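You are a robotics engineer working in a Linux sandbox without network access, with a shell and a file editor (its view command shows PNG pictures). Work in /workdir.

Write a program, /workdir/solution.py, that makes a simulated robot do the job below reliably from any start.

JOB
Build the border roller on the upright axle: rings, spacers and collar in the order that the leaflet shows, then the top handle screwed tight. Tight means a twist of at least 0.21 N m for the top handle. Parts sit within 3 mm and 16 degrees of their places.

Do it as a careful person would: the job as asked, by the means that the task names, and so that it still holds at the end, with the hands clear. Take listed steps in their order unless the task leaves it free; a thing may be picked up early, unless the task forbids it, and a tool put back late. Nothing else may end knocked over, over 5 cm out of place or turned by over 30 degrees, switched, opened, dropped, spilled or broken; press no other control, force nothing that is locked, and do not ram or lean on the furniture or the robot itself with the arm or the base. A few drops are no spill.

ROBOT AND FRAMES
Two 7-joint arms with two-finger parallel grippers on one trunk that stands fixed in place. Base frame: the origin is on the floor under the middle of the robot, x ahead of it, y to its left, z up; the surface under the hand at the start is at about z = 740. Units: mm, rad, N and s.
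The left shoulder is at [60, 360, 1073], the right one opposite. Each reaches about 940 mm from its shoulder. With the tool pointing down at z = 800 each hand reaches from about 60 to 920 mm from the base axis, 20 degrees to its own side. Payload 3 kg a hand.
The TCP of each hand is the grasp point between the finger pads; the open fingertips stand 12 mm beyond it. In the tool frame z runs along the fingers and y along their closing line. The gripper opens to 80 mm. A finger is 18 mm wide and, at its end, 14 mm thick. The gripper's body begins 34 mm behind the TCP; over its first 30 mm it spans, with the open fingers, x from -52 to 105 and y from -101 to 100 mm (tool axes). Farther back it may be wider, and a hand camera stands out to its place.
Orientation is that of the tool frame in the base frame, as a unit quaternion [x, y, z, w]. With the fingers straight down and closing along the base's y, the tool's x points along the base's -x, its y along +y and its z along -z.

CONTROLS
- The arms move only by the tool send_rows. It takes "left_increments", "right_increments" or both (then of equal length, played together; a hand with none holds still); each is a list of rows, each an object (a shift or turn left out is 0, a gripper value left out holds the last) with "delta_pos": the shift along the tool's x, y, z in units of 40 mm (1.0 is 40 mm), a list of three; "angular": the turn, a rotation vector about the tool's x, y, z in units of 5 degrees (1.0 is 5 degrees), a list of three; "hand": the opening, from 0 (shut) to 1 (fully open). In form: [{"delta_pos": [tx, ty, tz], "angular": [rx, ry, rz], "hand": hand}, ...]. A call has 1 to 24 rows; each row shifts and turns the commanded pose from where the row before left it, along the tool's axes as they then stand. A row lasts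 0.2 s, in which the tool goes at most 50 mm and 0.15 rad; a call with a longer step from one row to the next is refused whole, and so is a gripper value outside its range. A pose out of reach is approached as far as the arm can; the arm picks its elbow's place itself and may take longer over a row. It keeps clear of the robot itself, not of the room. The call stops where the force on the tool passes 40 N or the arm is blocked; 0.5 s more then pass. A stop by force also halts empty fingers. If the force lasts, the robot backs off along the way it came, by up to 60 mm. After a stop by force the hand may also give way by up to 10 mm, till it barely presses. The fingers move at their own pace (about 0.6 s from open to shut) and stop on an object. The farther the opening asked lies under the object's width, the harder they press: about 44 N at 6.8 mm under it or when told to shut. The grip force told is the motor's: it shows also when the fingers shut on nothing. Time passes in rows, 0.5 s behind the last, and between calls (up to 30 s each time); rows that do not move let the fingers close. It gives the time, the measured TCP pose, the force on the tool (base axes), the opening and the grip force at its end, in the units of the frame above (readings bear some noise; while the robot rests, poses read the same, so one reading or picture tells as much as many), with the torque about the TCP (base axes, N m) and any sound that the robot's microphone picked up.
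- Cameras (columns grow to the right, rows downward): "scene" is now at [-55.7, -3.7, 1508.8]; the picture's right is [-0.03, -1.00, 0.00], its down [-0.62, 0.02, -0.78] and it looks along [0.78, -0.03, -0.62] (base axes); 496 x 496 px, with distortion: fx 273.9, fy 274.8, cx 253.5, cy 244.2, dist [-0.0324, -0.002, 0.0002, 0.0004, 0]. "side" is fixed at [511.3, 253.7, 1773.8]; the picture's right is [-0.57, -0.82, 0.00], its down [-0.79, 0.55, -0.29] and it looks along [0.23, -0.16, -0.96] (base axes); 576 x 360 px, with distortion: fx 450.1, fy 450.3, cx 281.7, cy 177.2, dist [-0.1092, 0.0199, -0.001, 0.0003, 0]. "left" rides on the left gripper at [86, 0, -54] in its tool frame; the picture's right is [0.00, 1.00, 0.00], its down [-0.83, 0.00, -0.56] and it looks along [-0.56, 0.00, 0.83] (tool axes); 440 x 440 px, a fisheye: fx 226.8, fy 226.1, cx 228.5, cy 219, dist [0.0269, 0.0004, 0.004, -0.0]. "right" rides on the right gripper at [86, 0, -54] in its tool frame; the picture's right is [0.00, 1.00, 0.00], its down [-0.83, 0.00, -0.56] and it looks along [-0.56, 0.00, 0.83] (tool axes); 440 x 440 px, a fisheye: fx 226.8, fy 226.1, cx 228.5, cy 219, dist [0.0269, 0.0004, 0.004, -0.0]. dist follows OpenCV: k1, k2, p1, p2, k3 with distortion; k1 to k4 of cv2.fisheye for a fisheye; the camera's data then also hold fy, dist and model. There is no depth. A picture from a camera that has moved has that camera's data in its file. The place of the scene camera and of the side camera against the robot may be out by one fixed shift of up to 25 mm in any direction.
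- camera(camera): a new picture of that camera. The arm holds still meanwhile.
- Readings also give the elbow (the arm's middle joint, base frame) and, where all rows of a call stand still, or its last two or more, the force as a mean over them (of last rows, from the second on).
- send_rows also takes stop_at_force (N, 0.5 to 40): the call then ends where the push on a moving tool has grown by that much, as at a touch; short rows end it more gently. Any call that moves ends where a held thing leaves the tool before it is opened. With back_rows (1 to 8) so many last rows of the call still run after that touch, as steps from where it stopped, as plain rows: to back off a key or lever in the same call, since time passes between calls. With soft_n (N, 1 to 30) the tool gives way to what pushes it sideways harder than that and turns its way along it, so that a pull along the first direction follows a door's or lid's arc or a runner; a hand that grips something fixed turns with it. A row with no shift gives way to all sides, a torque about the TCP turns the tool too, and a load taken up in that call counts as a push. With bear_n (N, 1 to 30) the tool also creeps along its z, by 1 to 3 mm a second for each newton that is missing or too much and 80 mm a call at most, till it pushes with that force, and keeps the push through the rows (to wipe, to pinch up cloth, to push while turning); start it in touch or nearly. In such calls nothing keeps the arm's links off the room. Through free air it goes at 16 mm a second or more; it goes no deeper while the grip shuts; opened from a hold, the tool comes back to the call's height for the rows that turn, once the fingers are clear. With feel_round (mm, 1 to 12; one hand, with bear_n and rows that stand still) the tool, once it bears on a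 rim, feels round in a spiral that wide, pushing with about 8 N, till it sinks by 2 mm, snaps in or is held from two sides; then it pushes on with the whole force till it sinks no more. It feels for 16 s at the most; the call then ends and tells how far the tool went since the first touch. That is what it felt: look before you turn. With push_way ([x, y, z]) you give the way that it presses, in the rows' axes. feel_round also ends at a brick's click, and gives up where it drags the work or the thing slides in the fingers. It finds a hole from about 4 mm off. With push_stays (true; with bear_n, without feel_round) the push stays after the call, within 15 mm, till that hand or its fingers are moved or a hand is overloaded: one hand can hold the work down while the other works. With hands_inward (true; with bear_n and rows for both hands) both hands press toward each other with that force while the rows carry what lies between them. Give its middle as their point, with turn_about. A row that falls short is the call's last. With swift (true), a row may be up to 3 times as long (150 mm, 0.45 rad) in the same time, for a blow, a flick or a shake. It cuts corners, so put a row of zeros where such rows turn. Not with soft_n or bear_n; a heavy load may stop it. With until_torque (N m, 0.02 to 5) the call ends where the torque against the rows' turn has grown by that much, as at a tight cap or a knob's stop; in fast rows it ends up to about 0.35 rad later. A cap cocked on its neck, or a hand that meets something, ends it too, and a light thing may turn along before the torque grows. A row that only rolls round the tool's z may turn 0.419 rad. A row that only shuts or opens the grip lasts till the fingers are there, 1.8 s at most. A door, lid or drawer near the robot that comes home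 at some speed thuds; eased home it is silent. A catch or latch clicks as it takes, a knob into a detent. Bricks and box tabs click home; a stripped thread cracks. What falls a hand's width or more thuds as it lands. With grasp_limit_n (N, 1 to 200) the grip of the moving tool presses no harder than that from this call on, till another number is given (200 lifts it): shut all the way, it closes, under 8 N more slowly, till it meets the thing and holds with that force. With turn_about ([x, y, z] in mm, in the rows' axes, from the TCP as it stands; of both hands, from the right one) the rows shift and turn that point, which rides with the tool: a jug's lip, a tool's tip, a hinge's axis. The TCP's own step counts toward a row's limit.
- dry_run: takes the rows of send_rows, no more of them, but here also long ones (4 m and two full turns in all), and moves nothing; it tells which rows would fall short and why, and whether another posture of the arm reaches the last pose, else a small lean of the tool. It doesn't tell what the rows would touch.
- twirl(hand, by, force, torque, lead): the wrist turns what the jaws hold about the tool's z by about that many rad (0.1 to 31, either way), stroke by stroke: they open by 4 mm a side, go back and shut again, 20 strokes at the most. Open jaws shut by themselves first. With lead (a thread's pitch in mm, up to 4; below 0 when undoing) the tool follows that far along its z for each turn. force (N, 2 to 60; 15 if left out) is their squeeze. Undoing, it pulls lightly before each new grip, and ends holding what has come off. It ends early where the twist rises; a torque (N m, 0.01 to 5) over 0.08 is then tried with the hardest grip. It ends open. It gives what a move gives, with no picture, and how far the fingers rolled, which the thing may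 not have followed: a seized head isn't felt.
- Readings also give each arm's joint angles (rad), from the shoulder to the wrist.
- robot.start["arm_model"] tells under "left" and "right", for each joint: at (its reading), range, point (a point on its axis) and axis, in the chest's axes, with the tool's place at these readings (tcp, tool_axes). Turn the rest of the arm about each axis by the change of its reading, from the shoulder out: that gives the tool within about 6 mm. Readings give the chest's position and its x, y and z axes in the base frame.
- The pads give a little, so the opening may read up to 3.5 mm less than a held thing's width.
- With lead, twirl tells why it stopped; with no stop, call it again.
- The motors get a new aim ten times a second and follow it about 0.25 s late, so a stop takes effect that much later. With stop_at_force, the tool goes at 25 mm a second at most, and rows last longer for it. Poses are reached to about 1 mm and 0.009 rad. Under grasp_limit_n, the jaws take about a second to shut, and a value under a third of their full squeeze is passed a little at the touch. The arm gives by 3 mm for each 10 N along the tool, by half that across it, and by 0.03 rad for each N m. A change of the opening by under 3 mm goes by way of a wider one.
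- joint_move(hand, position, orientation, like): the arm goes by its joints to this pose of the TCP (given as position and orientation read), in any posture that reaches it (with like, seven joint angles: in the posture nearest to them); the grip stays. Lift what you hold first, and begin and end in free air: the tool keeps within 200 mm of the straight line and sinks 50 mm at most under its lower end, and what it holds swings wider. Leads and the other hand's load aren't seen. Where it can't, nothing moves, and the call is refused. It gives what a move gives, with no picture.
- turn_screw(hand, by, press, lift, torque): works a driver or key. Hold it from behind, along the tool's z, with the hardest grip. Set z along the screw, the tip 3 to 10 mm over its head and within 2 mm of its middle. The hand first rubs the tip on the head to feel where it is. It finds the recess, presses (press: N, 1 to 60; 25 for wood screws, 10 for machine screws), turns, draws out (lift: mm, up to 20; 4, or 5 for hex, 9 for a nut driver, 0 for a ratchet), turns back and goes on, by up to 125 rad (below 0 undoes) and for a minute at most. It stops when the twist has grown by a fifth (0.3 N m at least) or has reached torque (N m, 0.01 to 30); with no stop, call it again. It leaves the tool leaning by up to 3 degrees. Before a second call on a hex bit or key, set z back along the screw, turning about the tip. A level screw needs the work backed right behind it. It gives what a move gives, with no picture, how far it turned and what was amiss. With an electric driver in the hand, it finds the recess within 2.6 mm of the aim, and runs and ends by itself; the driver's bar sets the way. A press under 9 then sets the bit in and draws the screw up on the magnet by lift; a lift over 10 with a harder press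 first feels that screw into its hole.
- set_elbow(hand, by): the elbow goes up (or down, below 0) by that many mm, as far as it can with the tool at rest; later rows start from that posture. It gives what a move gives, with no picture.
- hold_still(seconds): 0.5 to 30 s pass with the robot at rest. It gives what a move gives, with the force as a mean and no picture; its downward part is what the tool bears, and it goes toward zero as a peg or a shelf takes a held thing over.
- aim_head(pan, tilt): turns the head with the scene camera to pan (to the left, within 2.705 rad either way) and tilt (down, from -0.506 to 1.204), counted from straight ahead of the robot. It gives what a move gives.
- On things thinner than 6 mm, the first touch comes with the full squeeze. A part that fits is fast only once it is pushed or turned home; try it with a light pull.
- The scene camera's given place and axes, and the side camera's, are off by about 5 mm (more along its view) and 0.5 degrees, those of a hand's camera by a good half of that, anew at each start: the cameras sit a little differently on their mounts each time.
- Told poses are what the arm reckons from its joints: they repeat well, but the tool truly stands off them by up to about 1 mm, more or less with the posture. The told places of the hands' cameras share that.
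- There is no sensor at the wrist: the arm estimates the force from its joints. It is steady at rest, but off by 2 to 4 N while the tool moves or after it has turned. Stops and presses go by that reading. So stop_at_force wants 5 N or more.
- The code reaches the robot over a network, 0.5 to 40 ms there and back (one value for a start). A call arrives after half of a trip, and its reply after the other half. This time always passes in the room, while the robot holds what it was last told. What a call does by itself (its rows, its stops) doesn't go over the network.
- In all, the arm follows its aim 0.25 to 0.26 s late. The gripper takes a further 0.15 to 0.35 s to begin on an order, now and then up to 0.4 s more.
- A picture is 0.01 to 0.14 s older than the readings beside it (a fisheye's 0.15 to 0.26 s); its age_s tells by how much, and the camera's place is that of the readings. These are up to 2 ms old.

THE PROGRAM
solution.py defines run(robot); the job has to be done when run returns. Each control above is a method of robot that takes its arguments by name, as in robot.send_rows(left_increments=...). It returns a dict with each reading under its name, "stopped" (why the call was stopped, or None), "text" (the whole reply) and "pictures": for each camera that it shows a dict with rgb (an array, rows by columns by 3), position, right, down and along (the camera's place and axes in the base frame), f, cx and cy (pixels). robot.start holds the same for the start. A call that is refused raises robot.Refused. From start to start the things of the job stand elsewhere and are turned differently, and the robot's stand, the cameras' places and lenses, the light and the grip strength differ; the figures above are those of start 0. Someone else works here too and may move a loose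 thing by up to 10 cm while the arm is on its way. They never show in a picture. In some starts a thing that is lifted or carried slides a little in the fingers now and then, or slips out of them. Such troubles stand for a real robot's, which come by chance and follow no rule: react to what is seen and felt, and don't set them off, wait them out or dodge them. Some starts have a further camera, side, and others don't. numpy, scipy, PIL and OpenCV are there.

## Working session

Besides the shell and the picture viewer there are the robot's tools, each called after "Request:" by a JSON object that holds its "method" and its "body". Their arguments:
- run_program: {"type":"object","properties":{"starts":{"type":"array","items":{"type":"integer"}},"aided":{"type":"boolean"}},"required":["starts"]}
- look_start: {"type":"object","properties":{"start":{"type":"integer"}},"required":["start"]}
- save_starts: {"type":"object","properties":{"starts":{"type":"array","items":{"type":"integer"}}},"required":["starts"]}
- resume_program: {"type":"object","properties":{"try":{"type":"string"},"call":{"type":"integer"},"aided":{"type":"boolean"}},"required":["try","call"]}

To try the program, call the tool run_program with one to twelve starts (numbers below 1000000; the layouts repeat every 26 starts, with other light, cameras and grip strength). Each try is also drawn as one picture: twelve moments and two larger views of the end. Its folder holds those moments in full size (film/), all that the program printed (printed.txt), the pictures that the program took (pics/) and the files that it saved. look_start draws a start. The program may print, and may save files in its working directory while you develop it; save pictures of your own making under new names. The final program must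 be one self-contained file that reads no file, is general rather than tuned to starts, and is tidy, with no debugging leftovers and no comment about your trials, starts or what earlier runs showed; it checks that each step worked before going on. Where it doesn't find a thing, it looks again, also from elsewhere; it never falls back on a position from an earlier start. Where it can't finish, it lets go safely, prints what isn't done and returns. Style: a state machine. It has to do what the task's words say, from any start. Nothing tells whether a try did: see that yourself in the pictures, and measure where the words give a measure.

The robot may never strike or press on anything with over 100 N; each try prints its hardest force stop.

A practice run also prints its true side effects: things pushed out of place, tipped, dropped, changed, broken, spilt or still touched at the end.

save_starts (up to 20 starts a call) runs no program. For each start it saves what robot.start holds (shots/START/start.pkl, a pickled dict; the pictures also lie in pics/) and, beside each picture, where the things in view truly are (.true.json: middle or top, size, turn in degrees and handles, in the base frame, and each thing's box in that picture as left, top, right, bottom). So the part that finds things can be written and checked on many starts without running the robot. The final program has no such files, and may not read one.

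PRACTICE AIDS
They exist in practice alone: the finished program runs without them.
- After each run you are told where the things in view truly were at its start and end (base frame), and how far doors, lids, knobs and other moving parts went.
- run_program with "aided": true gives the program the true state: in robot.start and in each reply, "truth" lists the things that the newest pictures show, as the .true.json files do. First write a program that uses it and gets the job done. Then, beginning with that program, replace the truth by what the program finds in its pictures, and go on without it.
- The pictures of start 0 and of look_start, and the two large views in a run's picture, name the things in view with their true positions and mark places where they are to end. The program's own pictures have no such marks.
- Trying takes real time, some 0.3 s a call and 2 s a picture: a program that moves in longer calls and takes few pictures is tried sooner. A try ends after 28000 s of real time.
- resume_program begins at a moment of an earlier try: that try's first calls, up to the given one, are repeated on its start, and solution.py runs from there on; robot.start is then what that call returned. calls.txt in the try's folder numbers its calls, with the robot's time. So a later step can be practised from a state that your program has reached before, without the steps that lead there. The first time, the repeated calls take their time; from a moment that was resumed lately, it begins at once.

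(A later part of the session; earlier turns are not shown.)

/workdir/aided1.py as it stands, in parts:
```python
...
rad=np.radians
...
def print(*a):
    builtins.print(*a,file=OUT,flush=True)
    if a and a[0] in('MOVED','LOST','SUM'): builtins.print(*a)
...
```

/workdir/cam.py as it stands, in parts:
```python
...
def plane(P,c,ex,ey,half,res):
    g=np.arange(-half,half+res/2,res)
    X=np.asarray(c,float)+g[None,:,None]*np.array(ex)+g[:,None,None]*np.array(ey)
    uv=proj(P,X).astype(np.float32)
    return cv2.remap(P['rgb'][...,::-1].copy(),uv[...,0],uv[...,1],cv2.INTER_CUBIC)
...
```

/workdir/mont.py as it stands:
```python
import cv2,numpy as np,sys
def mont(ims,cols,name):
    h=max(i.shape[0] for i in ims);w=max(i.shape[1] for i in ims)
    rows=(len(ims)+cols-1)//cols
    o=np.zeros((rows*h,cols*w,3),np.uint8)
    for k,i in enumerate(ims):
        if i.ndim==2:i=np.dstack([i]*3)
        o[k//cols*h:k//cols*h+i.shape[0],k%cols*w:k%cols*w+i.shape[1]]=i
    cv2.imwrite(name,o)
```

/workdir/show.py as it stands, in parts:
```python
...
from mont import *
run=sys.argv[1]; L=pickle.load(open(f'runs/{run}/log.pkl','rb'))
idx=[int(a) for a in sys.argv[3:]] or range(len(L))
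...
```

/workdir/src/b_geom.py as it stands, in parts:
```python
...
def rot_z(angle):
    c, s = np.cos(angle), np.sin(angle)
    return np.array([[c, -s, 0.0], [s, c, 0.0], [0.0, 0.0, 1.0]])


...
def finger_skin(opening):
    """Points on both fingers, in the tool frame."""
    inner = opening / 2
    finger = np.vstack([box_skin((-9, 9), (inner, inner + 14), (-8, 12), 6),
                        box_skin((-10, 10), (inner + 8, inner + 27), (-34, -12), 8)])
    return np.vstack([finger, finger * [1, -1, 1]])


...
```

```bash
cd /workdir && grep -n "H 2[2-4]\|H rest" runs/012_start2/out.txt | head -5; sed -n 108,190p runs/012_start2/out.txt | cut -c1-175
```

```text
113:H 22 -59.5 [([778.0, 9.0, 966.0], -163.0, 0), ([777.0, 10.0, 845.0], -92.0, 0)] -0.16 23.7 None None
117:H rest [-0.02, -0.01, -0.01, -0.02, -0.01, 0.0, 0.0, 0.0]
119:H 23 -4.8 [([777.0, 11.0, 966.0], -168.0, 0), ([777.0, 11.0, 845.0], -93.0, 0)] -0.16 23.7 None None
122:H 23 -9.6 [([776.0, 11.0, 966.0], -173.0, 0), ([777.0, 10.0, 845.0], -93.0, 0)] -0.18 23.7 None None
125:H 23 -14.7 [([777.0, 11.0, 966.0], -178.0, 0), ([777.0, 10.0, 845.0], -93.0, 0)] 0.18 23.7 None None
H 21 -59.9 [([777.0, 10.0, 966.0], -103.0, 0), ([777.0, 10.0, 845.0], -93.0, 0)] 0.02 23.7 None None
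t506.4 grip right [776.8  10.4 985. ] err [-0.2 -0.1 -0.2] [ 0.1 -0.1 -0. ] F[1.0, -1.8, -1.4] T[-0.04, 0.11, 0.02] w37.7 q[0.35, 0.78, 0.26, 1.25, -0.63, 0.88, -2.06]  
t508.5  right [775.9   9.6 981.1] err [-0.8 -0.7 -1.8] [-0.1  0.   0.4] F[-0.7, -1.2, -1.7] T[0.03, -0.26, 0.16] w37.7 q[-0.05, 0.85, 0.7, 1.36, -0.5, 0.69, -3.28]  
t509.8 grip right [776.1   9.2 980.8] err [ 0.2 -0.4 -0.3] [-0.1  0.   0.4] F[-0.8, -1.1, -2.0] T[0.03, -0.31, 0.03] w23.7 q[-0.05, 0.86, 0.7, 1.36, -0.5, 0.69, -3.28]  
t512.7  right [777.3   9.6 980.5] err [ 0.6 -0.7 -1.7] [0.3 0.4 0.5] F[0.7, 1.9, -2.0] T[0.32, 0.24, -0.16] w23.7 q[0.34, 0.78, 0.26, 1.25, -0.62, 0.87, -2.08]  
H 22 -59.5 [([778.0, 9.0, 966.0], -163.0, 0), ([777.0, 10.0, 845.0], -92.0, 0)] -0.16 23.7 None None
t514.3 grip right [776.9   9.6 981.6] err [-0.4  0.   1.1] [-0.3  0.2  0.2] F[1.6, -0.2, 1.1] T[0.21, 0.41, -0.14] w37.7 q[0.35, 0.79, 0.26, 1.24, -0.63, 0.88, -2.07]  
t516.5  right [776.2  10.5 984.3] err [-0.5  0.2  1.6] [-0.  -0.1  0.6] F[1.0, 0.0, 1.6] T[0.02, 0.26, -0.07] w37.7 q[-0.05, 0.85, 0.7, 1.36, -0.5, 0.69, -3.29]  
t517.6 grip right [776.1  10.6 984.2] err [-0.1  0.1 -0.1] [ 0.  -0.1  0.1] F[1.7, -0.5, 1.3] T[0.19, 0.19, -0.01] w23.7 q[-0.05, 0.85, 0.7, 1.36, -0.5, 0.69, -3.28]  
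H rest [-0.02, -0.01, -0.01, -0.02, -0.01, 0.0, 0.0, 0.0]
t526.6  right [776.7  10.6 984.2] err [0.  0.3 2. ] [0.  0.1 0.2] F[2.1, 0.4, 3.6] T[-0.05, 0.37, -0.16] w23.7 q[-0.02, 0.83, 0.66, 1.37, -0.51, 0.68, -3.17]  
H 23 -4.8 [([777.0, 11.0, 966.0], -168.0, 0), ([777.0, 11.0, 845.0], -93.0, 0)] -0.16 23.7 None None
H   [-0.26, -0.23]
t529.6  right [776.5  10.5 984.2] err [-0.2  0.2  2. ] [ 0.  -0.1  0.4] F[2.0, -0.3, 5.7] T[0.05, 0.51, -0.18] w23.7 q[0.01, 0.81, 0.62, 1.38, -0.53, 0.66, -3.07]  
H 23 -9.6 [([776.0, 11.0, 966.0], -173.0, 0), ([777.0, 10.0, 845.0], -93.0, 0)] -0.18 23.7 None None
H   [-0.17, -0.17]
t532.5  right [776.7  10.4 984.1] err [0.  0.1 1.9] [ 0.1 -0.2  0.3] F[0.8, -1.1, 8.7] T[-0.08, 0.28, 0.18] w23.7 q[0.04, 0.79, 0.57, 1.39, -0.54, 0.65, -2.95]  
H 23 -14.7 [([777.0, 11.0, 966.0], -178.0, 0), ([777.0, 10.0, 845.0], -93.0, 0)] 0.18 23.7 None None
H   [0.17, 0.17]
t535.5  right [777.2  10.9 984.2] err [0.5 0.6 2. ] [ 0.1 -0.1  0.4] F[-0.4, -1.4, 10.4] T[0.06, -0.04, 0.01] w23.7 q[0.08, 0.78, 0.53, 1.38, -0.56, 0.66, -2.85]  
H 23 -19.6 [([777.0, 11.0, 966.0], 177.0, 0), ([777.0, 11.0, 845.0], -93.0, 0)] 0.01 23.7 None None
H   [0.01, 0.0]
t538.4  right [776.9  10.4 984.2] err [0.2 0.1 2. ] [ 0.2 -0.3  0.3] F[0.7, -0.6, 12.1] T[-0.02, 0.32, -0.04] w23.7 q[0.12, 0.77, 0.49, 1.38, -0.57, 0.66, -2.74]  
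H 23 -24.7 [([777.0, 11.0, 966.0], 172.0, 0), ([777.0, 10.0, 845.0], -93.0, 0)] -0.04 23.7 None None
H   [0.02, -0.01]
t541.4  right [776.3  10.7 984. ] err [-0.4  0.4  1.8] [ 0.1 -0.4  0.3] F[1.6, -1.1, 16.5] T[-0.19, 0.4, -0.01] w23.7 q[0.16, 0.76, 0.44, 1.38, -0.59, 0.67, -2.62]  
H 23 -29.7 [([777.0, 11.0, 966.0], 167.0, 0), ([777.0, 10.0, 845.0], -93.0, 0)] -0.01 23.7 None None
H   [-0.04, -0.04]
t544.3  right [776.4  10.3 984. ] err [-0.3  0.   1.8] [ 0.2 -0.6  0.5] F[0.7, -2.2, 20.3] T[-0.22, 0.33, 0.03] w23.7 q[0.19, 0.75, 0.41, 1.37, -0.6, 0.68, -2.52]  
H 23 -34.5 [([777.0, 10.0, 966.0], 162.0, 0), ([777.0, 10.0, 845.0], -93.0, 0)] 0.03 23.7 None None
H   [0.04, 0.03]
t547.3  right [776.6  10.5 983.9] err [-0.1  0.2  1.7] [ 0.2 -0.6  0.4] F[0.3, -2.3, 22.2] T[-0.01, 0.29, -0.03] w23.7 q[0.22, 0.75, 0.37, 1.36, -0.61, 0.7, -2.42]  
H 23 -39.6 [([777.0, 10.0, 966.0], 157.0, 0), ([777.0, 10.0, 845.0], -93.0, 0)] -0.03 23.7 None None
H   [-0.04, -0.07]
t550.2  right [776.8  11.  983.9] err [0.1 0.7 1.7] [ 0.2 -0.7  0.6] F[0.0, -1.8, 26.0] T[-0.11, 0.32, -0.07] w23.7 q[0.26, 0.76, 0.33, 1.34, -0.62, 0.74, -2.33]  
H 23 -44.4 [([777.0, 11.0, 966.0], 152.0, 0), ([777.0, 11.0, 845.0], -93.0, 0)] -0.07 23.7 None None
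H   [-0.13, -0.07]
t553.2  right [776.9  10.5 983.8] err [0.2 0.2 1.6] [ 0.2 -0.9  0.6] F[0.5, -1.1, 27.9] T[-0.09, 0.51, -0.09] w23.7 q[0.29, 0.76, 0.3, 1.32, -0.63, 0.77, -2.23]  
H 23 -49.4 [([777.0, 10.0, 966.0], 147.0, 0), ([777.0, 10.0, 845.0], -93.0, 0)] -0.09 23.7 None None
H   [-0.12, -0.01]
t556.1  right [776.8  10.7 983.7] err [0.1 0.4 1.5] [ 0.1 -0.9  0.6] F[0.6, -1.9, 27.5] T[0.04, 0.33, -0.04] w23.7 q[0.32, 0.77, 0.27, 1.29, -0.63, 0.81, -2.14]  
H 23 -54.4 [([777.0, 11.0, 966.0], 142.0, 0), ([777.0, 10.0, 845.0], -93.0, 0)] -0.04 23.7 None None
H   [0.03, 0.04]
t559.1  right [777.   10.5 983.6] err [0.3 0.2 1.4] [ 0.1 -1.   0.7] F[-1.6, -1.6, 30.7] T[0.01, 0.43, 0.18] w23.7 q[0.35, 0.78, 0.25, 1.26, -0.63, 0.85, -2.06]  
H 23 -59.3 [([777.0, 10.0, 966.0], 138.0, 0), ([777.0, 10.0, 845.0], -93.0, 0)] 0.18 23.7 None None
H   [0.18, 0.17]
t563.1 grip right [777.5  10.7 983.5] err [ 0.5  0.2 -0.1] [-0.  -0.9  0.7] F[0.1, -1.3, 0.5] T[0.33, 0.26, -0.15] w37.7 q[0.35, 0.78, 0.25, 1.26, -0.64, 0.86, -2.06]  
t565.3  right [775.9   8.2 963.6] err [ -0.8  -2.1 -19.1] [-0.  -0.3  0.6] F[-0.2, -0.2, 6.4] T[0.07, 0.08, 0.08] w37.7 q[-0.06, 0.88, 0.7, 1.38, -0.52, 0.65, -3.28]  
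t566.4 grip right [775.6   7.1 965.8] err [-0.3 -1.1  2.2] [ 0.2  0.5 -0.3] F[-1.5, -2.0, 9.0] T[-0.18, 0.37, -0.03] w23.7 q[-0.06, 0.87, 0.7, 1.38, -0.52, 0.66, -3.28]  
H rest [-0.04, -0.02, -0.03]
t570.3  right [775.7   8.1 965.8] err [ -1.   -2.2 -16.4] [-0.4  0.8 -0.1] F[-0.9, -3.7, -17.8] T[0.03, 0.16, 0.25] w23.7 q[-0.02, 0.85, 0.66, 1.38, -0.53, 0.67, -3.16]  
H 24 -5.1 [([781.0, 13.0, 966.0], 133.0, 2), ([779.0, 12.0, 846.0], -90.0, 2)] 0.25 23.7 None None
H   [0.25, 0.18]
t573.4  right [777.7  10.7 993.1] err [ 1.   0.4 10.9] [-0.   0.1 -0.2] F[0.2, -1.3, -5.9] T[-0.3, 0.44, -0.07] w23.7 q[0.01, 0.81, 0.63, 1.36, -0.53, 0.69, -3.06]  
H 24 -10.2 [([784.0, 15.0, 993.0], 128.0, 2), ([780.0, 13.0, 873.0], -91.0, 2)] -0.07 23.7 None None
H   [-0.02, -0.01]
t576.3  right [776.9  11.3 989.4] err [0.2 1.  7.2] [ 0.1 -0.8  0.5] F[1.4, -2.2, 3.9] T[-0.28, 0.53, 0.34] w23.7 q[0.04, 0.79, 0.58, 1.39, -0.56, 0.65, -2.95]  
H 24 -14.5 [([783.0, 16.0, 989.0], 124.0, 2), ([780.0, 13.0, 869.0], -92.0, 2)] 0.34 23.7 None None
H   [0.35, 0.28]
t579.3  right [777.1  10.  981.3] err [ 0.4 -0.3 -0.9] [ 0.3 -0.2 -0. ] F[0.4, -1.9, 4.6] T[-0.12, -0.04, 0.37] w23.7 q[0.07, 0.79, 0.54, 1.39, -0.57, 0.65, -2.83]  
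H 24 -20.0 [([784.0, 14.0, 981.0], 118.0, 2), ([780.0, 12.0, 861.0], -91.0, 2)] 0.37 23.7 None None
H   [0.33, 0.37]
t582.2  right [776.1   9.9 980.4] err [-0.6 -0.4 -1.8] [ 0.2 -0.2  0.1] F[0.6, -2.0, 2.0] T[-0.05, -0.01, 0.35] w23.7 q[0.11, 0.78, 0.5, 1.39, -0.58, 0.65, -2.73]  
H 24 -24.9 [([783.0, 13.0, 980.0], 113.0, 2), ([780.0, 12.0, 860.0], -91.0, 2)] 0.35 23.7 None None
H   [0.32, 0.31]
t585.2  right [776.2  10.2 979.9] err [-0.5 -0.1 -2.3] [-0.   0.2  0.3] F[-0.9, -2.8, -1.3] T[-0.02, 0.21, 0.45] w23.7 q[0.14, 0.77, 0.46, 1.38, -0.6, 0.68, -2.63]  
H 24 -29.7 [([784.0, 13.0, 980.0], 109.0, 2), ([780.0, 11.0, 859.0], -91.0, 2)] 0.45 23.7 None None
H   [0.39, 0.35]
t588.2  right [776.7  10.9 979.9] err [ 0.   0.6 -2.3] [0.  0.3 0.5] F[-1.3, -2.0, -4.7] T[0.06, -0.05, 0.6] w23.7 q[0.18, 0.77, 0.42, 1.36, -0.61, 0.7, -2.53]  
H 24 -34.5 [([784.0, 13.0, 980.0], 104.0, 2), ([780.0, 11.0, 859.0], -91.0, 2)] 0.6 23.7 None None
H   [0.5, 0.49]
t591.1  right [775.9  10.5 980.1] err [-0.8  0.2 -2.1] [0.1 0.6 0.7] F[-3.0, -1.3, -7.8] T[0.21, 0.09, 0.54] w23.7 q[0.21, 0.76, 0.39, 1.35, -0.61, 0.73, -2.43]  
H 24 -39.3 [([784.0, 12.0, 980.0], 100.0, 2), ([780.0, 11.0, 859.0], -91.0, 2)] 0.54 23.7 None None
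H   [0.45, 0.38]
t594.1  right [776.2  10.9 980.4] err [-0.5  0.6 -1.8] [0.4 0.6 0.7] F[-2.6, 0.0, -11.7] T[0.02, 0.22, 0.57] w24.1 q[0.24, 0.77, 0.36, 1.33, -0.62, 0.76, -2.34]  
H 24 -44.3 [([784.0, 11.0, 980.0], 97.0, 2), ([780.0, 11.0, 860.0], -92.0, 2)] 0.57 24.1 None None
H   [0.38, 0.34]
t597.0  right [776.7  10.8 981. ] err [ 0.   0.5 -1.2] [0.2 1.  0.6] F[-2.4, 0.7, -12.9] T[0.09, 0.43, 0.62] w24.4 q[0.27, 0.77, 0.33, 1.3, -0.62, 0.81, -2.25]  
H 24 -49.4 [([784.0, 11.0, 980.0], 95.0, 2), ([780.0, 11.0, 860.0], -92.0, 2)] 0.62 24.4 None None
H   [0.5, 0.45]
t600.0  right [776.8  10.6 982. ] err [ 0.1  0.3 -0.2] [0.3 1.  0.7] F[-4.3, 0.8, -13.1] T[0.02, 0.31, 0.45] w25.2 q[0.3, 0.78, 0.31, 1.27, -0.62, 0.85, -2.17]  
H 24 -54.3 [([784.0, 10.0, 980.0], 95.0, 2), ([780.0, 10.0, 860.0], -92.0, 2)] 0.45 25.2 None None
H   [0.42, 0.36]
```

```bash
cd /workdir
python3 - <<'E'
import pickle
from mont import *
ims=[]
for run in ['008_start1','009_start0','009_start24','009_start4','010_start2','010_start9']:
    L=pickle.load(open(f'runs/{run}/log.pkl','rb'))
    print(run,len(L),[l[0] for l in L[:14]])
    for i in (1,8):
        im=L[i][2]['rgb'][...,::-1].copy(); cv2.putText(im,f'{run} {i} {L[i][0]}',(5,20),0,.6,(0,255,255),2); ims.append(im)
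mont(ims,4,'v/a.png')
E
```

```text
008_start1 33 ['start', 'survey', 'survey', 'survey', 'axle', 'axle', 'start', 'survey', 'survey', 'survey', 'axle', 'axle', 'hover', 'near']
009_start0 42 ['start', 'survey', 'survey', 'survey', 'axle', 'axle', 'start', 'survey', 'survey', 'survey', 'axle', 'axle', 'hover', 'near']
009_start24 93 ['start', 'survey', 'survey', 'survey', 'axle', 'axle', 'start', 'survey', 'survey', 'survey', 'axle', 'axle', 'hover', 'near']
009_start4 101 ['start', 'survey', 'survey', 'survey', 'axle', 'axle', 'start', 'survey', 'survey', 'survey', 'axle', 'axle', 'hover', 'near']
010_start2 88 ['start', 'survey', 'survey', 'survey', 'axle', 'axle', 'start', 'survey', 'survey', 'survey', 'axle', 'axle', 'hover', 'near']
010_start9 88 ['start', 'survey', 'survey', 'survey', 'axle', 'axle', 'start', 'survey', 'survey', 'survey', 'axle', 'axle', 'hover', 'near']
```

View /workdir/v/a.png

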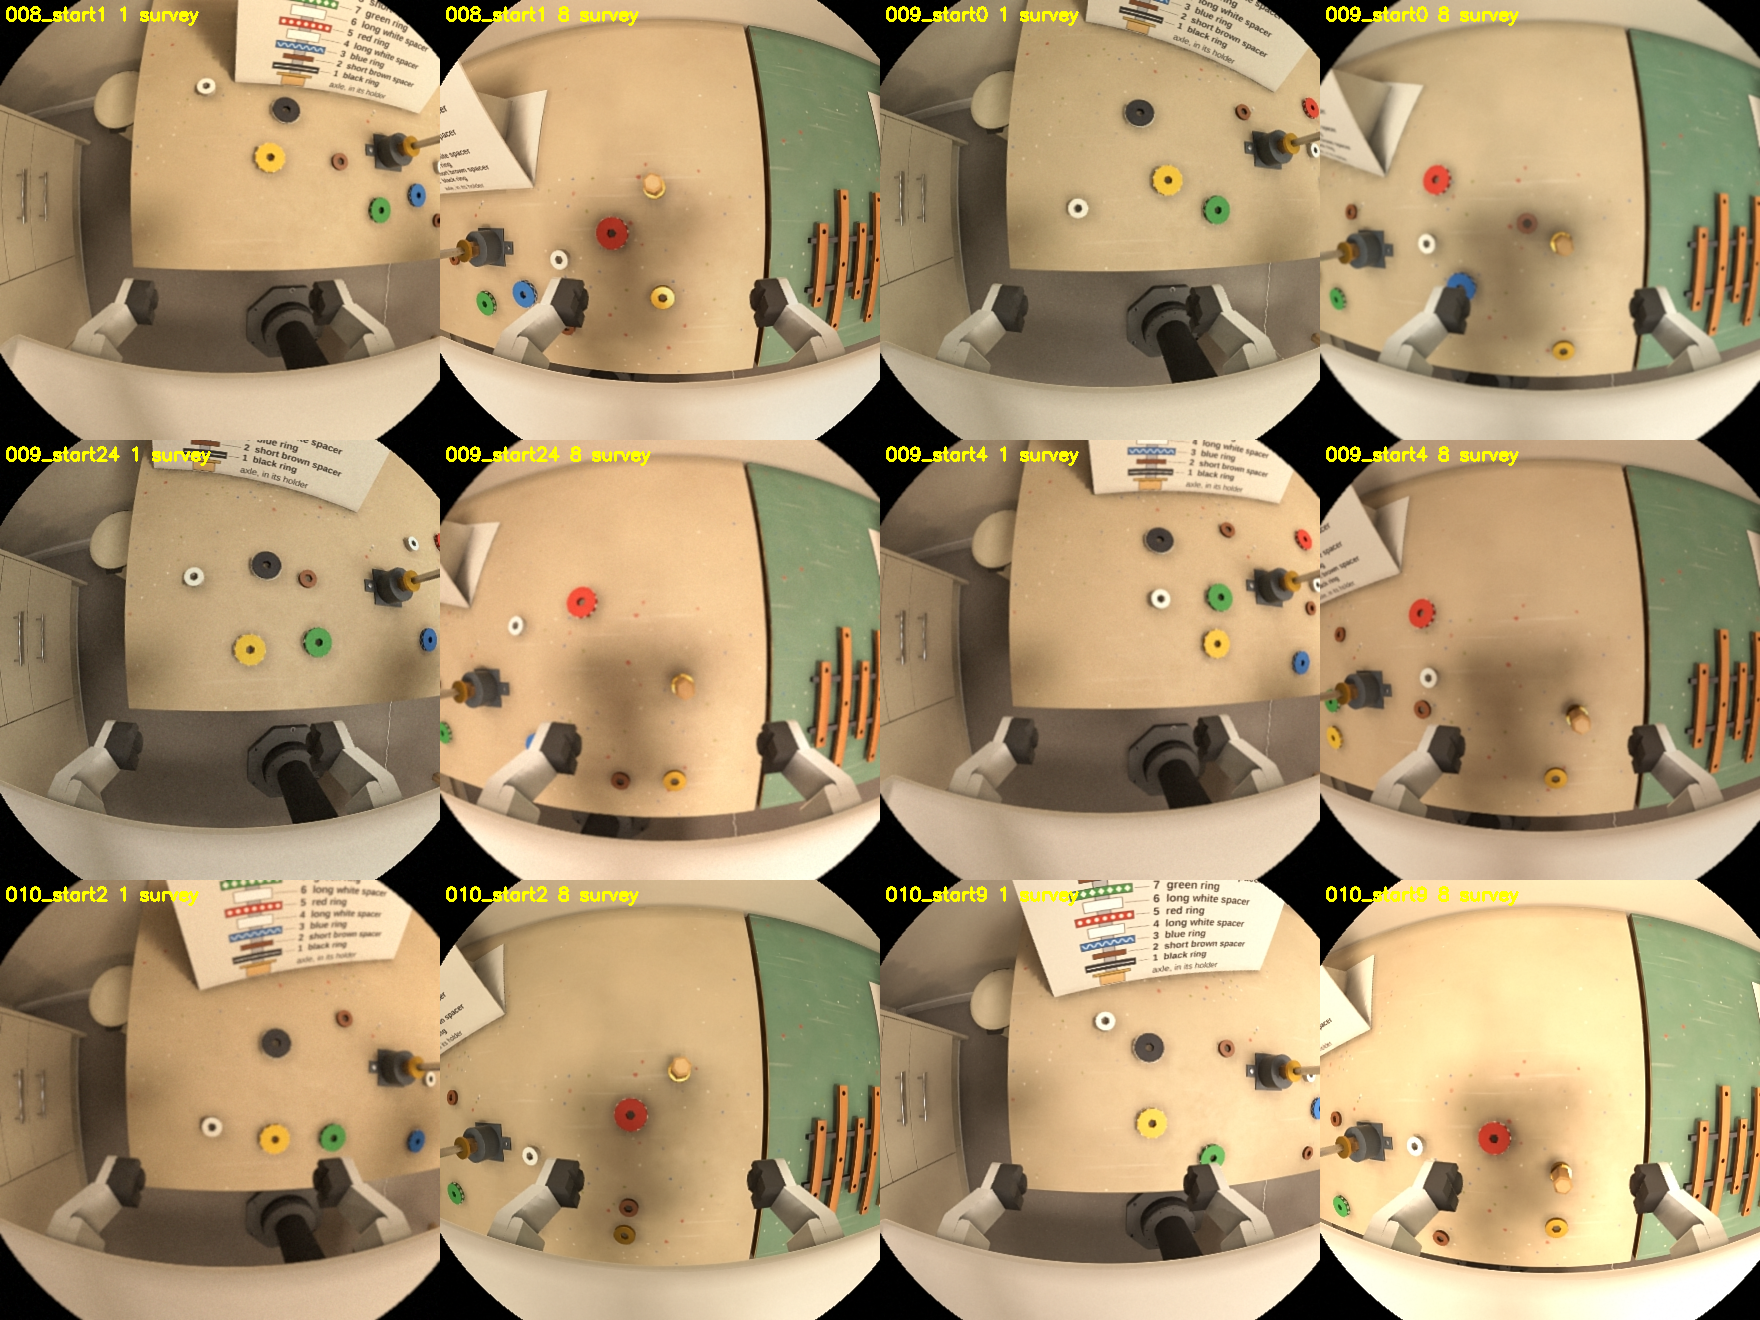

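```bash
cd /workdir && python3 - <<'E'
import pickle
from mont import *
ims=[]
L=pickle.load(open(f'runs/010_start9/log.pkl','rb'))
print([(i,l[0],l[5] and l[5]['name'][:8]) for i,l in enumerate(L)])
for i in (4,5,3,12,13,16,33,37,39,75,79,81):
    im=L[i][2]['rgb'][...,::-1].copy(); cv2.putText(im,f'{i} {L[i][0]}',(5,20),0,.6,(0,255,255),2); ims.append(im)
mont(ims,4,'v/a.png')
E
```

```text
[(0, 'start', None), (1, 'survey', None), (2, 'survey', None), (3, 'survey', None), (4, 'axle', None), (5, 'axle', None), (6, 'start', None), (7, 'survey', None), (8, 'survey', None), (9, 'survey', None), (10, 'axle', None), (11, 'axle', None), (12, 'hover', 'line pat'), (13, 'near', 'line pat'), (14, 'at', 'line pat'), (15, 'lifted', 'line pat'), (16, 'over', 'line pat'), (17, 'down', 'line pat'), (18, 'after', 'line pat'), (19, 'hover', 'short sp'), (20, 'near', 'short sp'), (21, 'at', 'short sp'), (22, 'lifted', 'short sp'), (23, 'over', 'short sp'), (24, 'down', 'short sp'), (25, 'after', 'short sp'), (26, 'hover', 'wave pat'), (27, 'near', 'wave pat'), (28, 'at', 'wave pat'), (29, 'lifted', 'wave pat'), (30, 'over', 'wave pat'), (31, 'down', 'wave pat'), (32, 'after', 'wave pat'), (33, 'hover', 'long spa'), (34, 'near', 'long spa'), (35, 'at', 'long spa'), (36, 'lifted', 'long spa'), (37, 'over', 'long spa'), (38, 'down', 'long spa'), (39, 'after', 'long spa'), (40, 'hover', 'dot patt'), (41, 'near', 'dot patt'), (42, 'at', 'dot patt'), (43, 'lifted', 'dot patt'), (44, 'over', 'dot patt'), (45, 'down', 'dot patt'), (46, 'after', 'dot patt'), (47, 'hover', 'long spa'), (48, 'near', 'long spa'), (49, 'at', 'long spa'), (50, 'lifted', 'long spa'), (51, 'over', 'long spa'), (52, 'down', 'long spa'), (53, 'after', 'long spa'), (54, 'hover', 'diamond '), (55, 'near', 'diamond '), (56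, 'at', 'diamond '), (57, 'lifted', 'diamond '), (58, 'over', 'diamond '), (59, 'down', 'diamond '), (60, 'after', 'diamond '), (61, 'hover', 'short sp'), (62, 'near', 'short sp'), (63, 'at', 'short sp'), (64, 'lifted', 'short sp'), (65, 'over', 'short sp'), (66, 'down', 'short sp'), (67, 'after', 'short sp'), (68, 'hover', 'bar patt'), (69, 'near', 'bar patt'), (70, 'at', 'bar patt'), (71, 'lifted', 'bar patt'), (72, 'over', 'bar patt'), (73, 'down', 'bar patt'), (74, 'after', 'bar patt'), (75, 'hover', 'brass co'), (76, 'near', 'brass co'), (77, 'at', 'brass co'), (78, 'lifted', 'brass co'), (79, 'over', 'brass co'), (80, 'down', 'brass co'), (81, 'after', 'brass co'), (82, 'hover', 'top hand'), (83, 'near', 'top hand'), (84, 'at', 'top hand'), (85, 'lifted', 'top hand'), (86, 'over', 'top hand'), (87, 'seat', 'top hand')]
```

View /workdir/v/a.png

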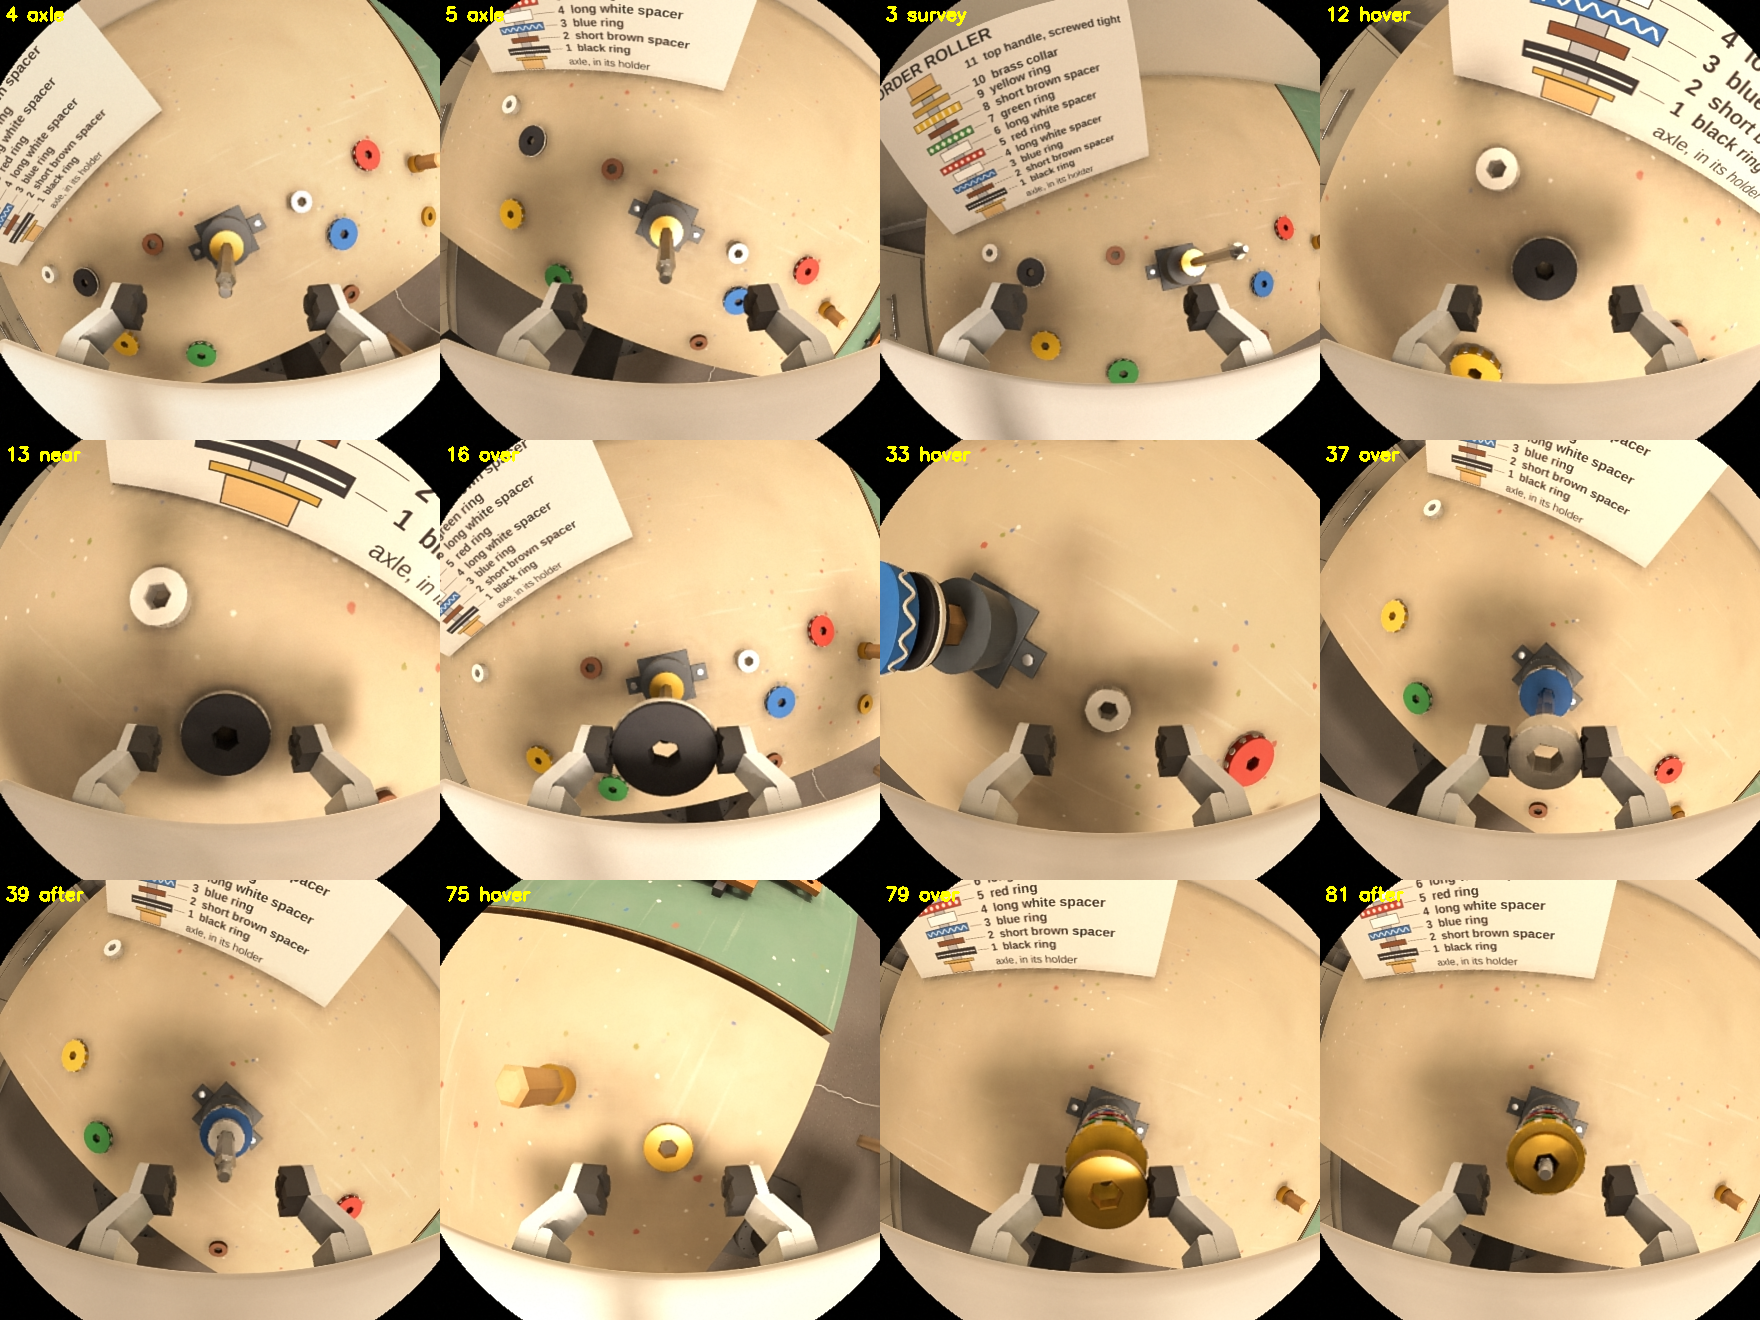

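```bash
cd /workdir && python3 - <<'E'
import pickle
from mont import *
from cam import *
import numpy as np
ims=[]
L=pickle.load(open(f'runs/010_start2/log.pkl','rb'))
print(L[12][5], L[12][2].keys())
def tr(l):
    T=[t for t in l[4] if t['name']==l[5]['name']]
    p=np.array(l[3][l[1]+'_position'])
    return min(T,key=lambda t:np.linalg.norm(t['centre']-p))
for tag in ('hover','near','lifted','over'):
    for k in (0,1,2,3,4,6,8,9):
        l=[x for x in L if x[0]==tag][k]; t=tr(l)
        c=np.array([*t['centre'][:2],t['foot_top_z'][1]])
        ims.append(plane(l[2],c,[1,0,0],[0,-1,0],33,0.28))
mont(ims,8,'v/a.png')
E
```

```text
{'name': 'line pattern ring', 'centre': [777.0, 11.0, 822.0], 'size': [50.0, 50.0, 12.0], 'yaw': -150.0, 'tilt': 0, 'foot_top_z': [816.0, 828.0], 'done': True} dict_keys(['position', 'right', 'down', 'along', 'f', 'cx', 'cy', 'fy', 'dist', 'model', 'age_s', 'rgb'])
```

View /workdir/v/a.png

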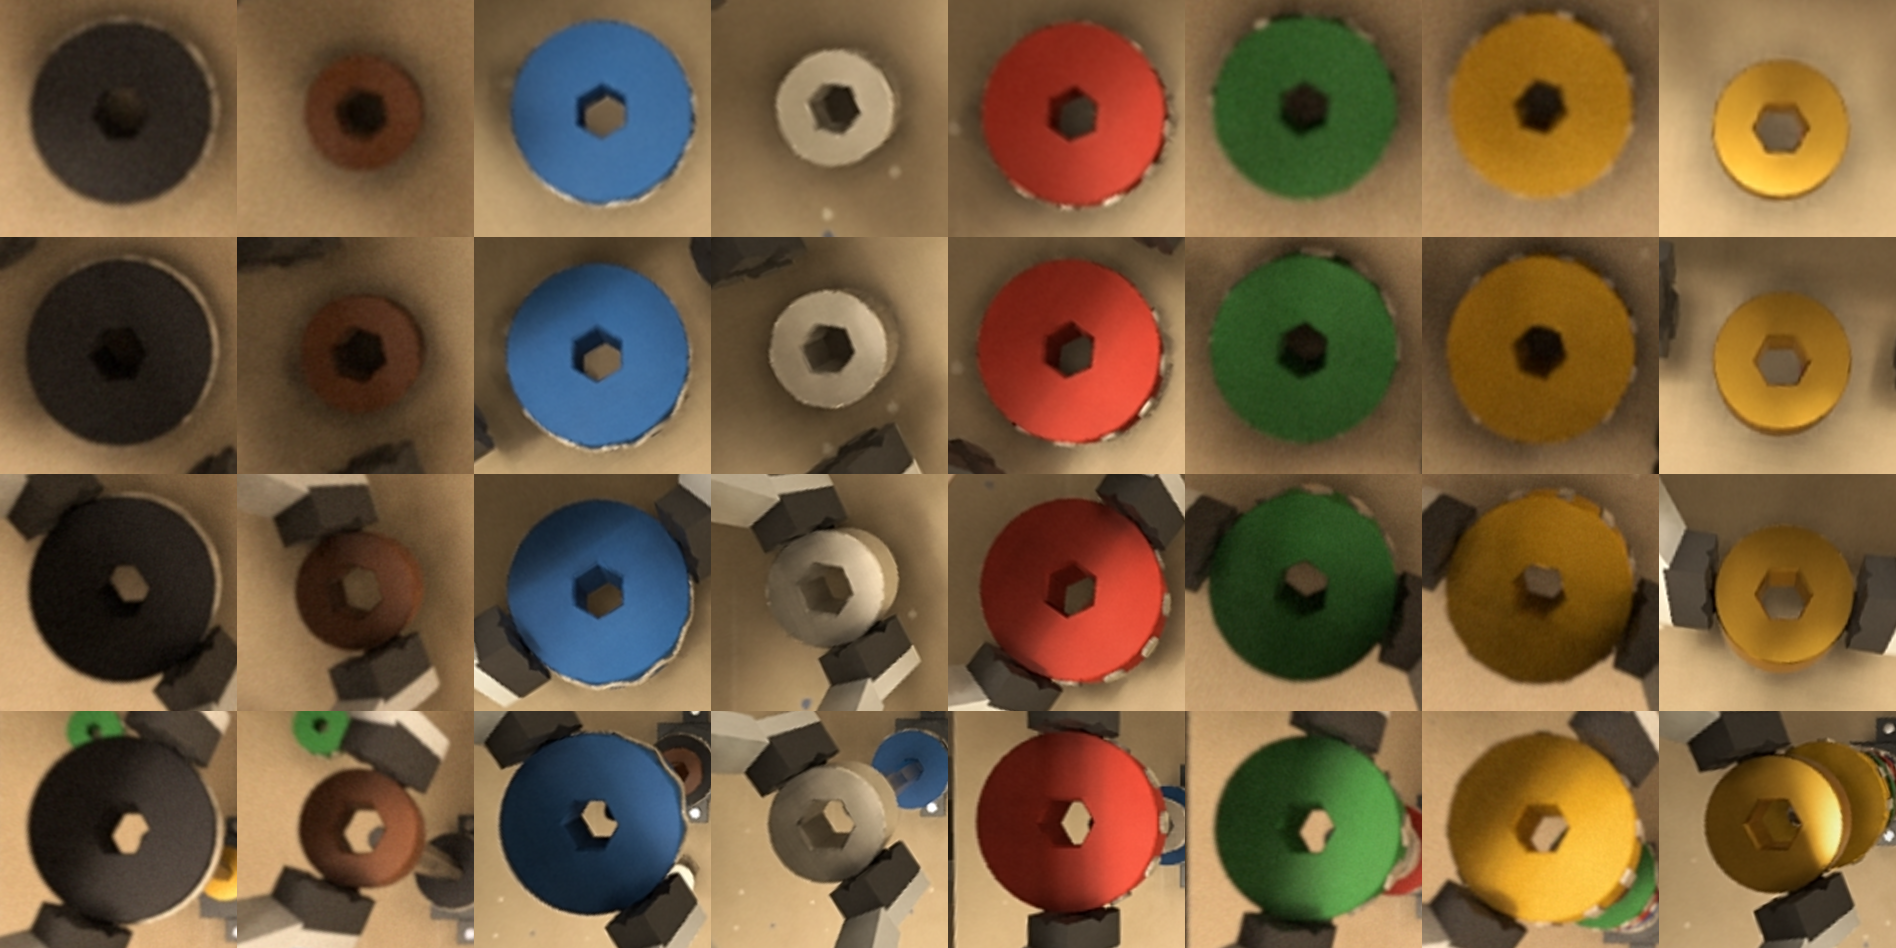

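```bash
cd /workdir && cat > src/a_head.py <<'E'
"""Builds the border roller on its upright axle, in the order that the leaflet shows.

Lengths are in mm and angles in rad. A hand's attitude is given by its heading (where its camera
points, about the vertical) and its lean (how far the fingers tip that way). A thing's pose is
(x, y, z, yaw, tilt about x, tilt about y) of the middle of its upper face.
"""
import itertools
from collections import namedtuple

import cv2
import numpy as np
from scipy.optimize import least_squares, linear_sum_assignment
from scipy.spatial.transform import Rotation

TABLE_Z = 740.0
SHOULDER = {'left': np.array([60.0, 360.0, 1073.0]), 'right': np.array([60.0, -360.0, 1073.0])}
MIRROR = {'left': 1.0, 'right': -1.0}
UPPER_ARM, FOREARM, FOREARM_SKEW = 326.6, 392.8, 0.2116
WRIST_BACK, WRIST_ASIDE = 207.0, 88.0
PITCH_LIMIT, ROLL_LIMITS = -0.55, (-3.62, 2.05)

Kind = namedtuple('Kind', 'name radius height count')
BLACK, BLUE, RED, GREEN, YELLOW = (Kind(colour + ' ring', 25.0, 12.0, 1)
                                   for colour in ('black', 'blue', 'red', 'green', 'yellow'))
SHORT, LONG = Kind('short brown spacer', 16.0, 9.0, 2), Kind('long white spacer', 16.0, 15.0, 2)
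COLLAR, HANDLE = Kind('brass collar', 19.0, 9.0, 1), Kind('top handle', 16.0, 66.0, 1)
DISCS = (BLACK, BLUE, RED, GREEN, YELLOW, SHORT, LONG, COLLAR)
BORE = 6.4
SIXTH = np.pi / 3
E
cat > src/c_view.py <<'E'


# ---------------------------------------------------------------- pictures and edges

def edge_field(image, blur=0.9):
    """Edges as complex numbers: twice the angle of their normal, with a strength from 0 to 1."""
    smooth = cv2.GaussianBlur(image, (0, 0), blur)
    gradient = cv2.Sobel(smooth, -1, 1, 0, scale=0.125) + 1j * cv2.Sobel(smooth, -1, 0, 1, scale=0.125)
    field = (gradient ** 2).sum(2)
    strength = np.sqrt(np.abs(field)) + 1e-6
    nearby = cv2.GaussianBlur(cv2.dilate(strength, np.ones((3, 3))), (0, 0), 1.0)
    return field / strength / (nearby + 4.0)


def sample(image, pixels):
    """Values of an image at an array of (column, row) places; zero outside it."""
    flat = np.asarray(pixels, np.float32).reshape(-1, 2)
    padded = np.zeros((-(-len(flat) // 1024) * 1024, 2), np.float32)
    padded[:len(flat)] = flat
    values = cv2.remap(image, padded.reshape(-1, 1024, 2), None, cv2.INTER_LINEAR)
    return values.reshape(len(padded), -1)[:len(flat)].reshape(pixels.shape[:-1] + image.shape[2:])


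class View:
    """A picture of a hand's fisheye camera, with the place of that camera."""

    def __init__(self, picture, side, point, axes, opening):
        self.picture, self.side = picture, side
        self.remount(np.zeros(6))
        self.image = picture['rgb'].astype(np.float32)
        self.clear = self.free_of_hand(point, axes, opening)
        edges = edge_field(self.image) * self.clear
        self.edges = np.dstack([edges.real, edges.imag]).astype(np.float32)

    def remount(self, mount):
        """Correct the told place of the camera by a shift and a turn in its own axes."""
        axes = np.array([self.picture[name] for name in ('right', 'down', 'along')])
        self.eye = np.array(self.picture['position']) + mount[:3] @ axes
        self.axes = Rotation.from_rotvec(mount[3:]).as_matrix() @ axes

    def project(self, points):
        lens, local = self.picture, (points - self.eye) @ self.axes.T
        aside = np.hypot(local[..., 0], local[..., 1]) + 1e-9
        angle = np.arctan2(aside, local[..., 2])
        scale = angle * np.polyval([*lens['dist'][::-1], 1.0], angle ** 2) / aside
        return local[..., :2] * scale[..., None] * [lens['f'], lens['fy']] + [lens['cx'], lens['cy']]

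    def free_of_hand(self, point, axes, opening):
        """A mask of the pixels that show the room and not the hand or the rim of the lens."""
        rows, columns = self.image.shape[:2]
        mask = np.zeros((rows, columns), np.uint8)
        cv2.circle(mask, (int(self.picture['cx']), int(self.picture['cy'])), int(1.08 * self.picture['f']), 1, -1)
        rim = self.project(point + np.linspace([21, -101, -33], [21, 101, -33], 15) @ axes.T)
        cv2.fillPoly(mask, [np.int32([[0, rim[0, 1]], *rim, [columns, rim[-1, 1]], [columns, rows], [0, rows]])], 0)
        for finger in np.split(finger_skin(opening), 2):
            for piece in (finger[finger[:, 2] > -10], finger[finger[:, 2] < -5]):
                cv2.fillConvexPoly(mask, cv2.convexHull(np.int32(self.project(point + piece @ axes.T))), 0)
        return mask.astype(np.float32)

    def shows(self, points):
        return sample(self.clear, self.project(points)) > 0.5

    def colours(self, points):
        return sample(self.image, self.project(points))

    def edge_match(self, outline, poses):
        """For each pose and each piece of an outline, how well an edge of the picture runs along it."""
        ends = self.project(place(outline.reshape(-1, 3), poses)).reshape(len(poses), -1, 2, 2)
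        run = (ends[:, :, 1] - ends[:, :, 0]) @ [1, 1j] + 1e-9
        return -((sample(self.edges, ends.mean(2)) @ [1, 1j]) * np.conj(run) / run).real


def turns_of(poses):
    tilts = Rotation.from_rotvec(np.column_stack([poses[:, 4:6], np.zeros(len(poses))]))
    return (tilts * Rotation.from_rotvec(poses[:, 3:4] * [0, 0, 1])).as_matrix()


def place(points, poses):
    """Points of a thing's own frame in the base frame, for each of its poses."""
    return points @ turns_of(poses).transpose(0, 2, 1) + poses[:, None, :3]


def pose_at(x, y, z, yaw=0.0):
    return np.array([x, y, z, yaw, 0.0, 0.0])


def line(start, end, count):
    """An outline is an array of short pieces, each with two ends."""
    ends = np.linspace(start, end, count + 1)
    return np.stack([ends[:-1], ends[1:]], 1)


def circle(radius, z, count):
    angles = np.linspace(0, 2 * np.pi, count + 1)
    reach = radius / np.cos(np.pi / count)
    ends = np.column_stack([reach * np.cos(angles), reach * np.sin(angles), np.full(count + 1, z)])
    return np.stack([ends[:-1], ends[1:]], 1)


def hexagon(flat, z, count=6):
    """The sides of a hexagon whose flats lie `flat` from its middle, one of them towards +x."""
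    side = line([flat, -0.5 * flat, z], [flat, 0.5 * flat, z], count)
    return np.vstack([side @ rot_z(k * SIXTH).T for k in range(6)])


def climb(score, pose, steps, rounds=5):
    """The best pose near a first one, by a pattern search along `steps` that halves them each round."""
    moves = np.array(list(itertools.product((0, -1, 1), repeat=len(steps)))) @ np.array(steps)
    for _ in range(rounds):
        for _ in range(8):
            scores = score(pose + moves)
            best = np.argmax(scores)
            pose = pose + moves[best]
            if best == 0:
                break
        moves = moves / 2
    return pose, scores[best]


def best_of(score, pose, *ranges):
    """The best pose on a grid round a first one; each range is a step and a count to either side."""
    counts = np.array(list(itertools.product(*(range(-count, count + 1) for _, count in ranges))))
    poses = pose + counts @ np.array([step for step, _ in ranges])
    return poses[np.argmax(np.concatenate([score(poses[k:k + 2000]) for k in range(0, len(poses), 2000)]))]


ALONG_X, ALONG_Y, ALONG_Z, YAW, TILT_X, TILT_Y = np.eye(6)
E
cat > dev.py <<'E'
import pickle,glob,time,sys
import numpy as np
np.set_printoptions(precision=2,suppress=True,linewidth=200)
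for f in sorted(glob.glob('/workdir/src/[a-f]_*.py')): exec(compile(open(f).read(),f,'exec'))
from mont import mont
NAMES={'line':BLACK,'wave':BLUE,'dot p':RED,'diamond':GREEN,'bar p':YELLOW,'short sp':SHORT,'long sp':LONG,'collar':COLLAR,'top handle':HANDLE}
def kind_of(t):
    for k,v in NAMES.items():
        if k in t['name'] and 'leaf' not in t['name']: return v
def view_of(side,P,reading):
    return View(P,side,np.array(reading[side+'_position']),Rotation.from_quat(reading[side+'_orientation']).as_matrix(),reading[side+'_gripper_width'])
def true_pose(t):
    k=kind_of(t); z=t['centre'][2]+k.height/2
    if abs(t['foot_top_z'][0]-740)<1.1: z=740+k.height
    return pose_at(t['centre'][0],t['centre'][1],z,np.radians(t['yaw']))
RUNS=['008_start1','009_start0','009_start24','009_start4','010_start2','010_start9']
def load(run): return pickle.load(open(f'/workdir/runs/{run}/log.pkl','rb'))
def draw(view,outline,pose,half=40,zoom=4,im=None):
    c=view.project(pose[:3]); M=np.array([[zoom,0,(half-c[0])*zoom],[0,zoom,(half-c[1])*zoom]])
    im=cv2.warpAffine(view.picture['rgb'][...,::-1].copy(),M,(2*half*zoom,2*half*zoom),flags=cv2.INTER_CUBIC)
    for p in view.project(place(outline.mean(1),pose[None])[0]):
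        q=M@[*p,1]; cv2.circle(im,(int(round(q[0]*4)),int(round(q[1]*4))),4,(255,255,0),-1,cv2.LINE_AA,2)
    return im
E
python3 - <<'E'
from dev import *
L=load('010_start2'); ims=[]
for i in (1,4,13,16,23,37,85,86):
    l=L[i]; v=view_of(l[1],l[2],l[3])
    im=v.image[...,::-1]*(0.5+0.5*v.clear[...,None]); ims.append(im.astype(np.uint8))
for i in (1,13,23,86):
    l=L[i]; v=view_of(l[1],l[2],l[3]); e=edge_field(v.image)
    ims.append(cv2.cvtColor(np.dstack([np.angle(e)%(2*np.pi)*90/np.pi,np.full(e.shape,255),np.clip(abs(e)*255,0,255)]).astype(np.uint8),cv2.COLOR_HSV2BGR))
mont(ims,4,'v/a.png')
E
```

```text
(no output)
```

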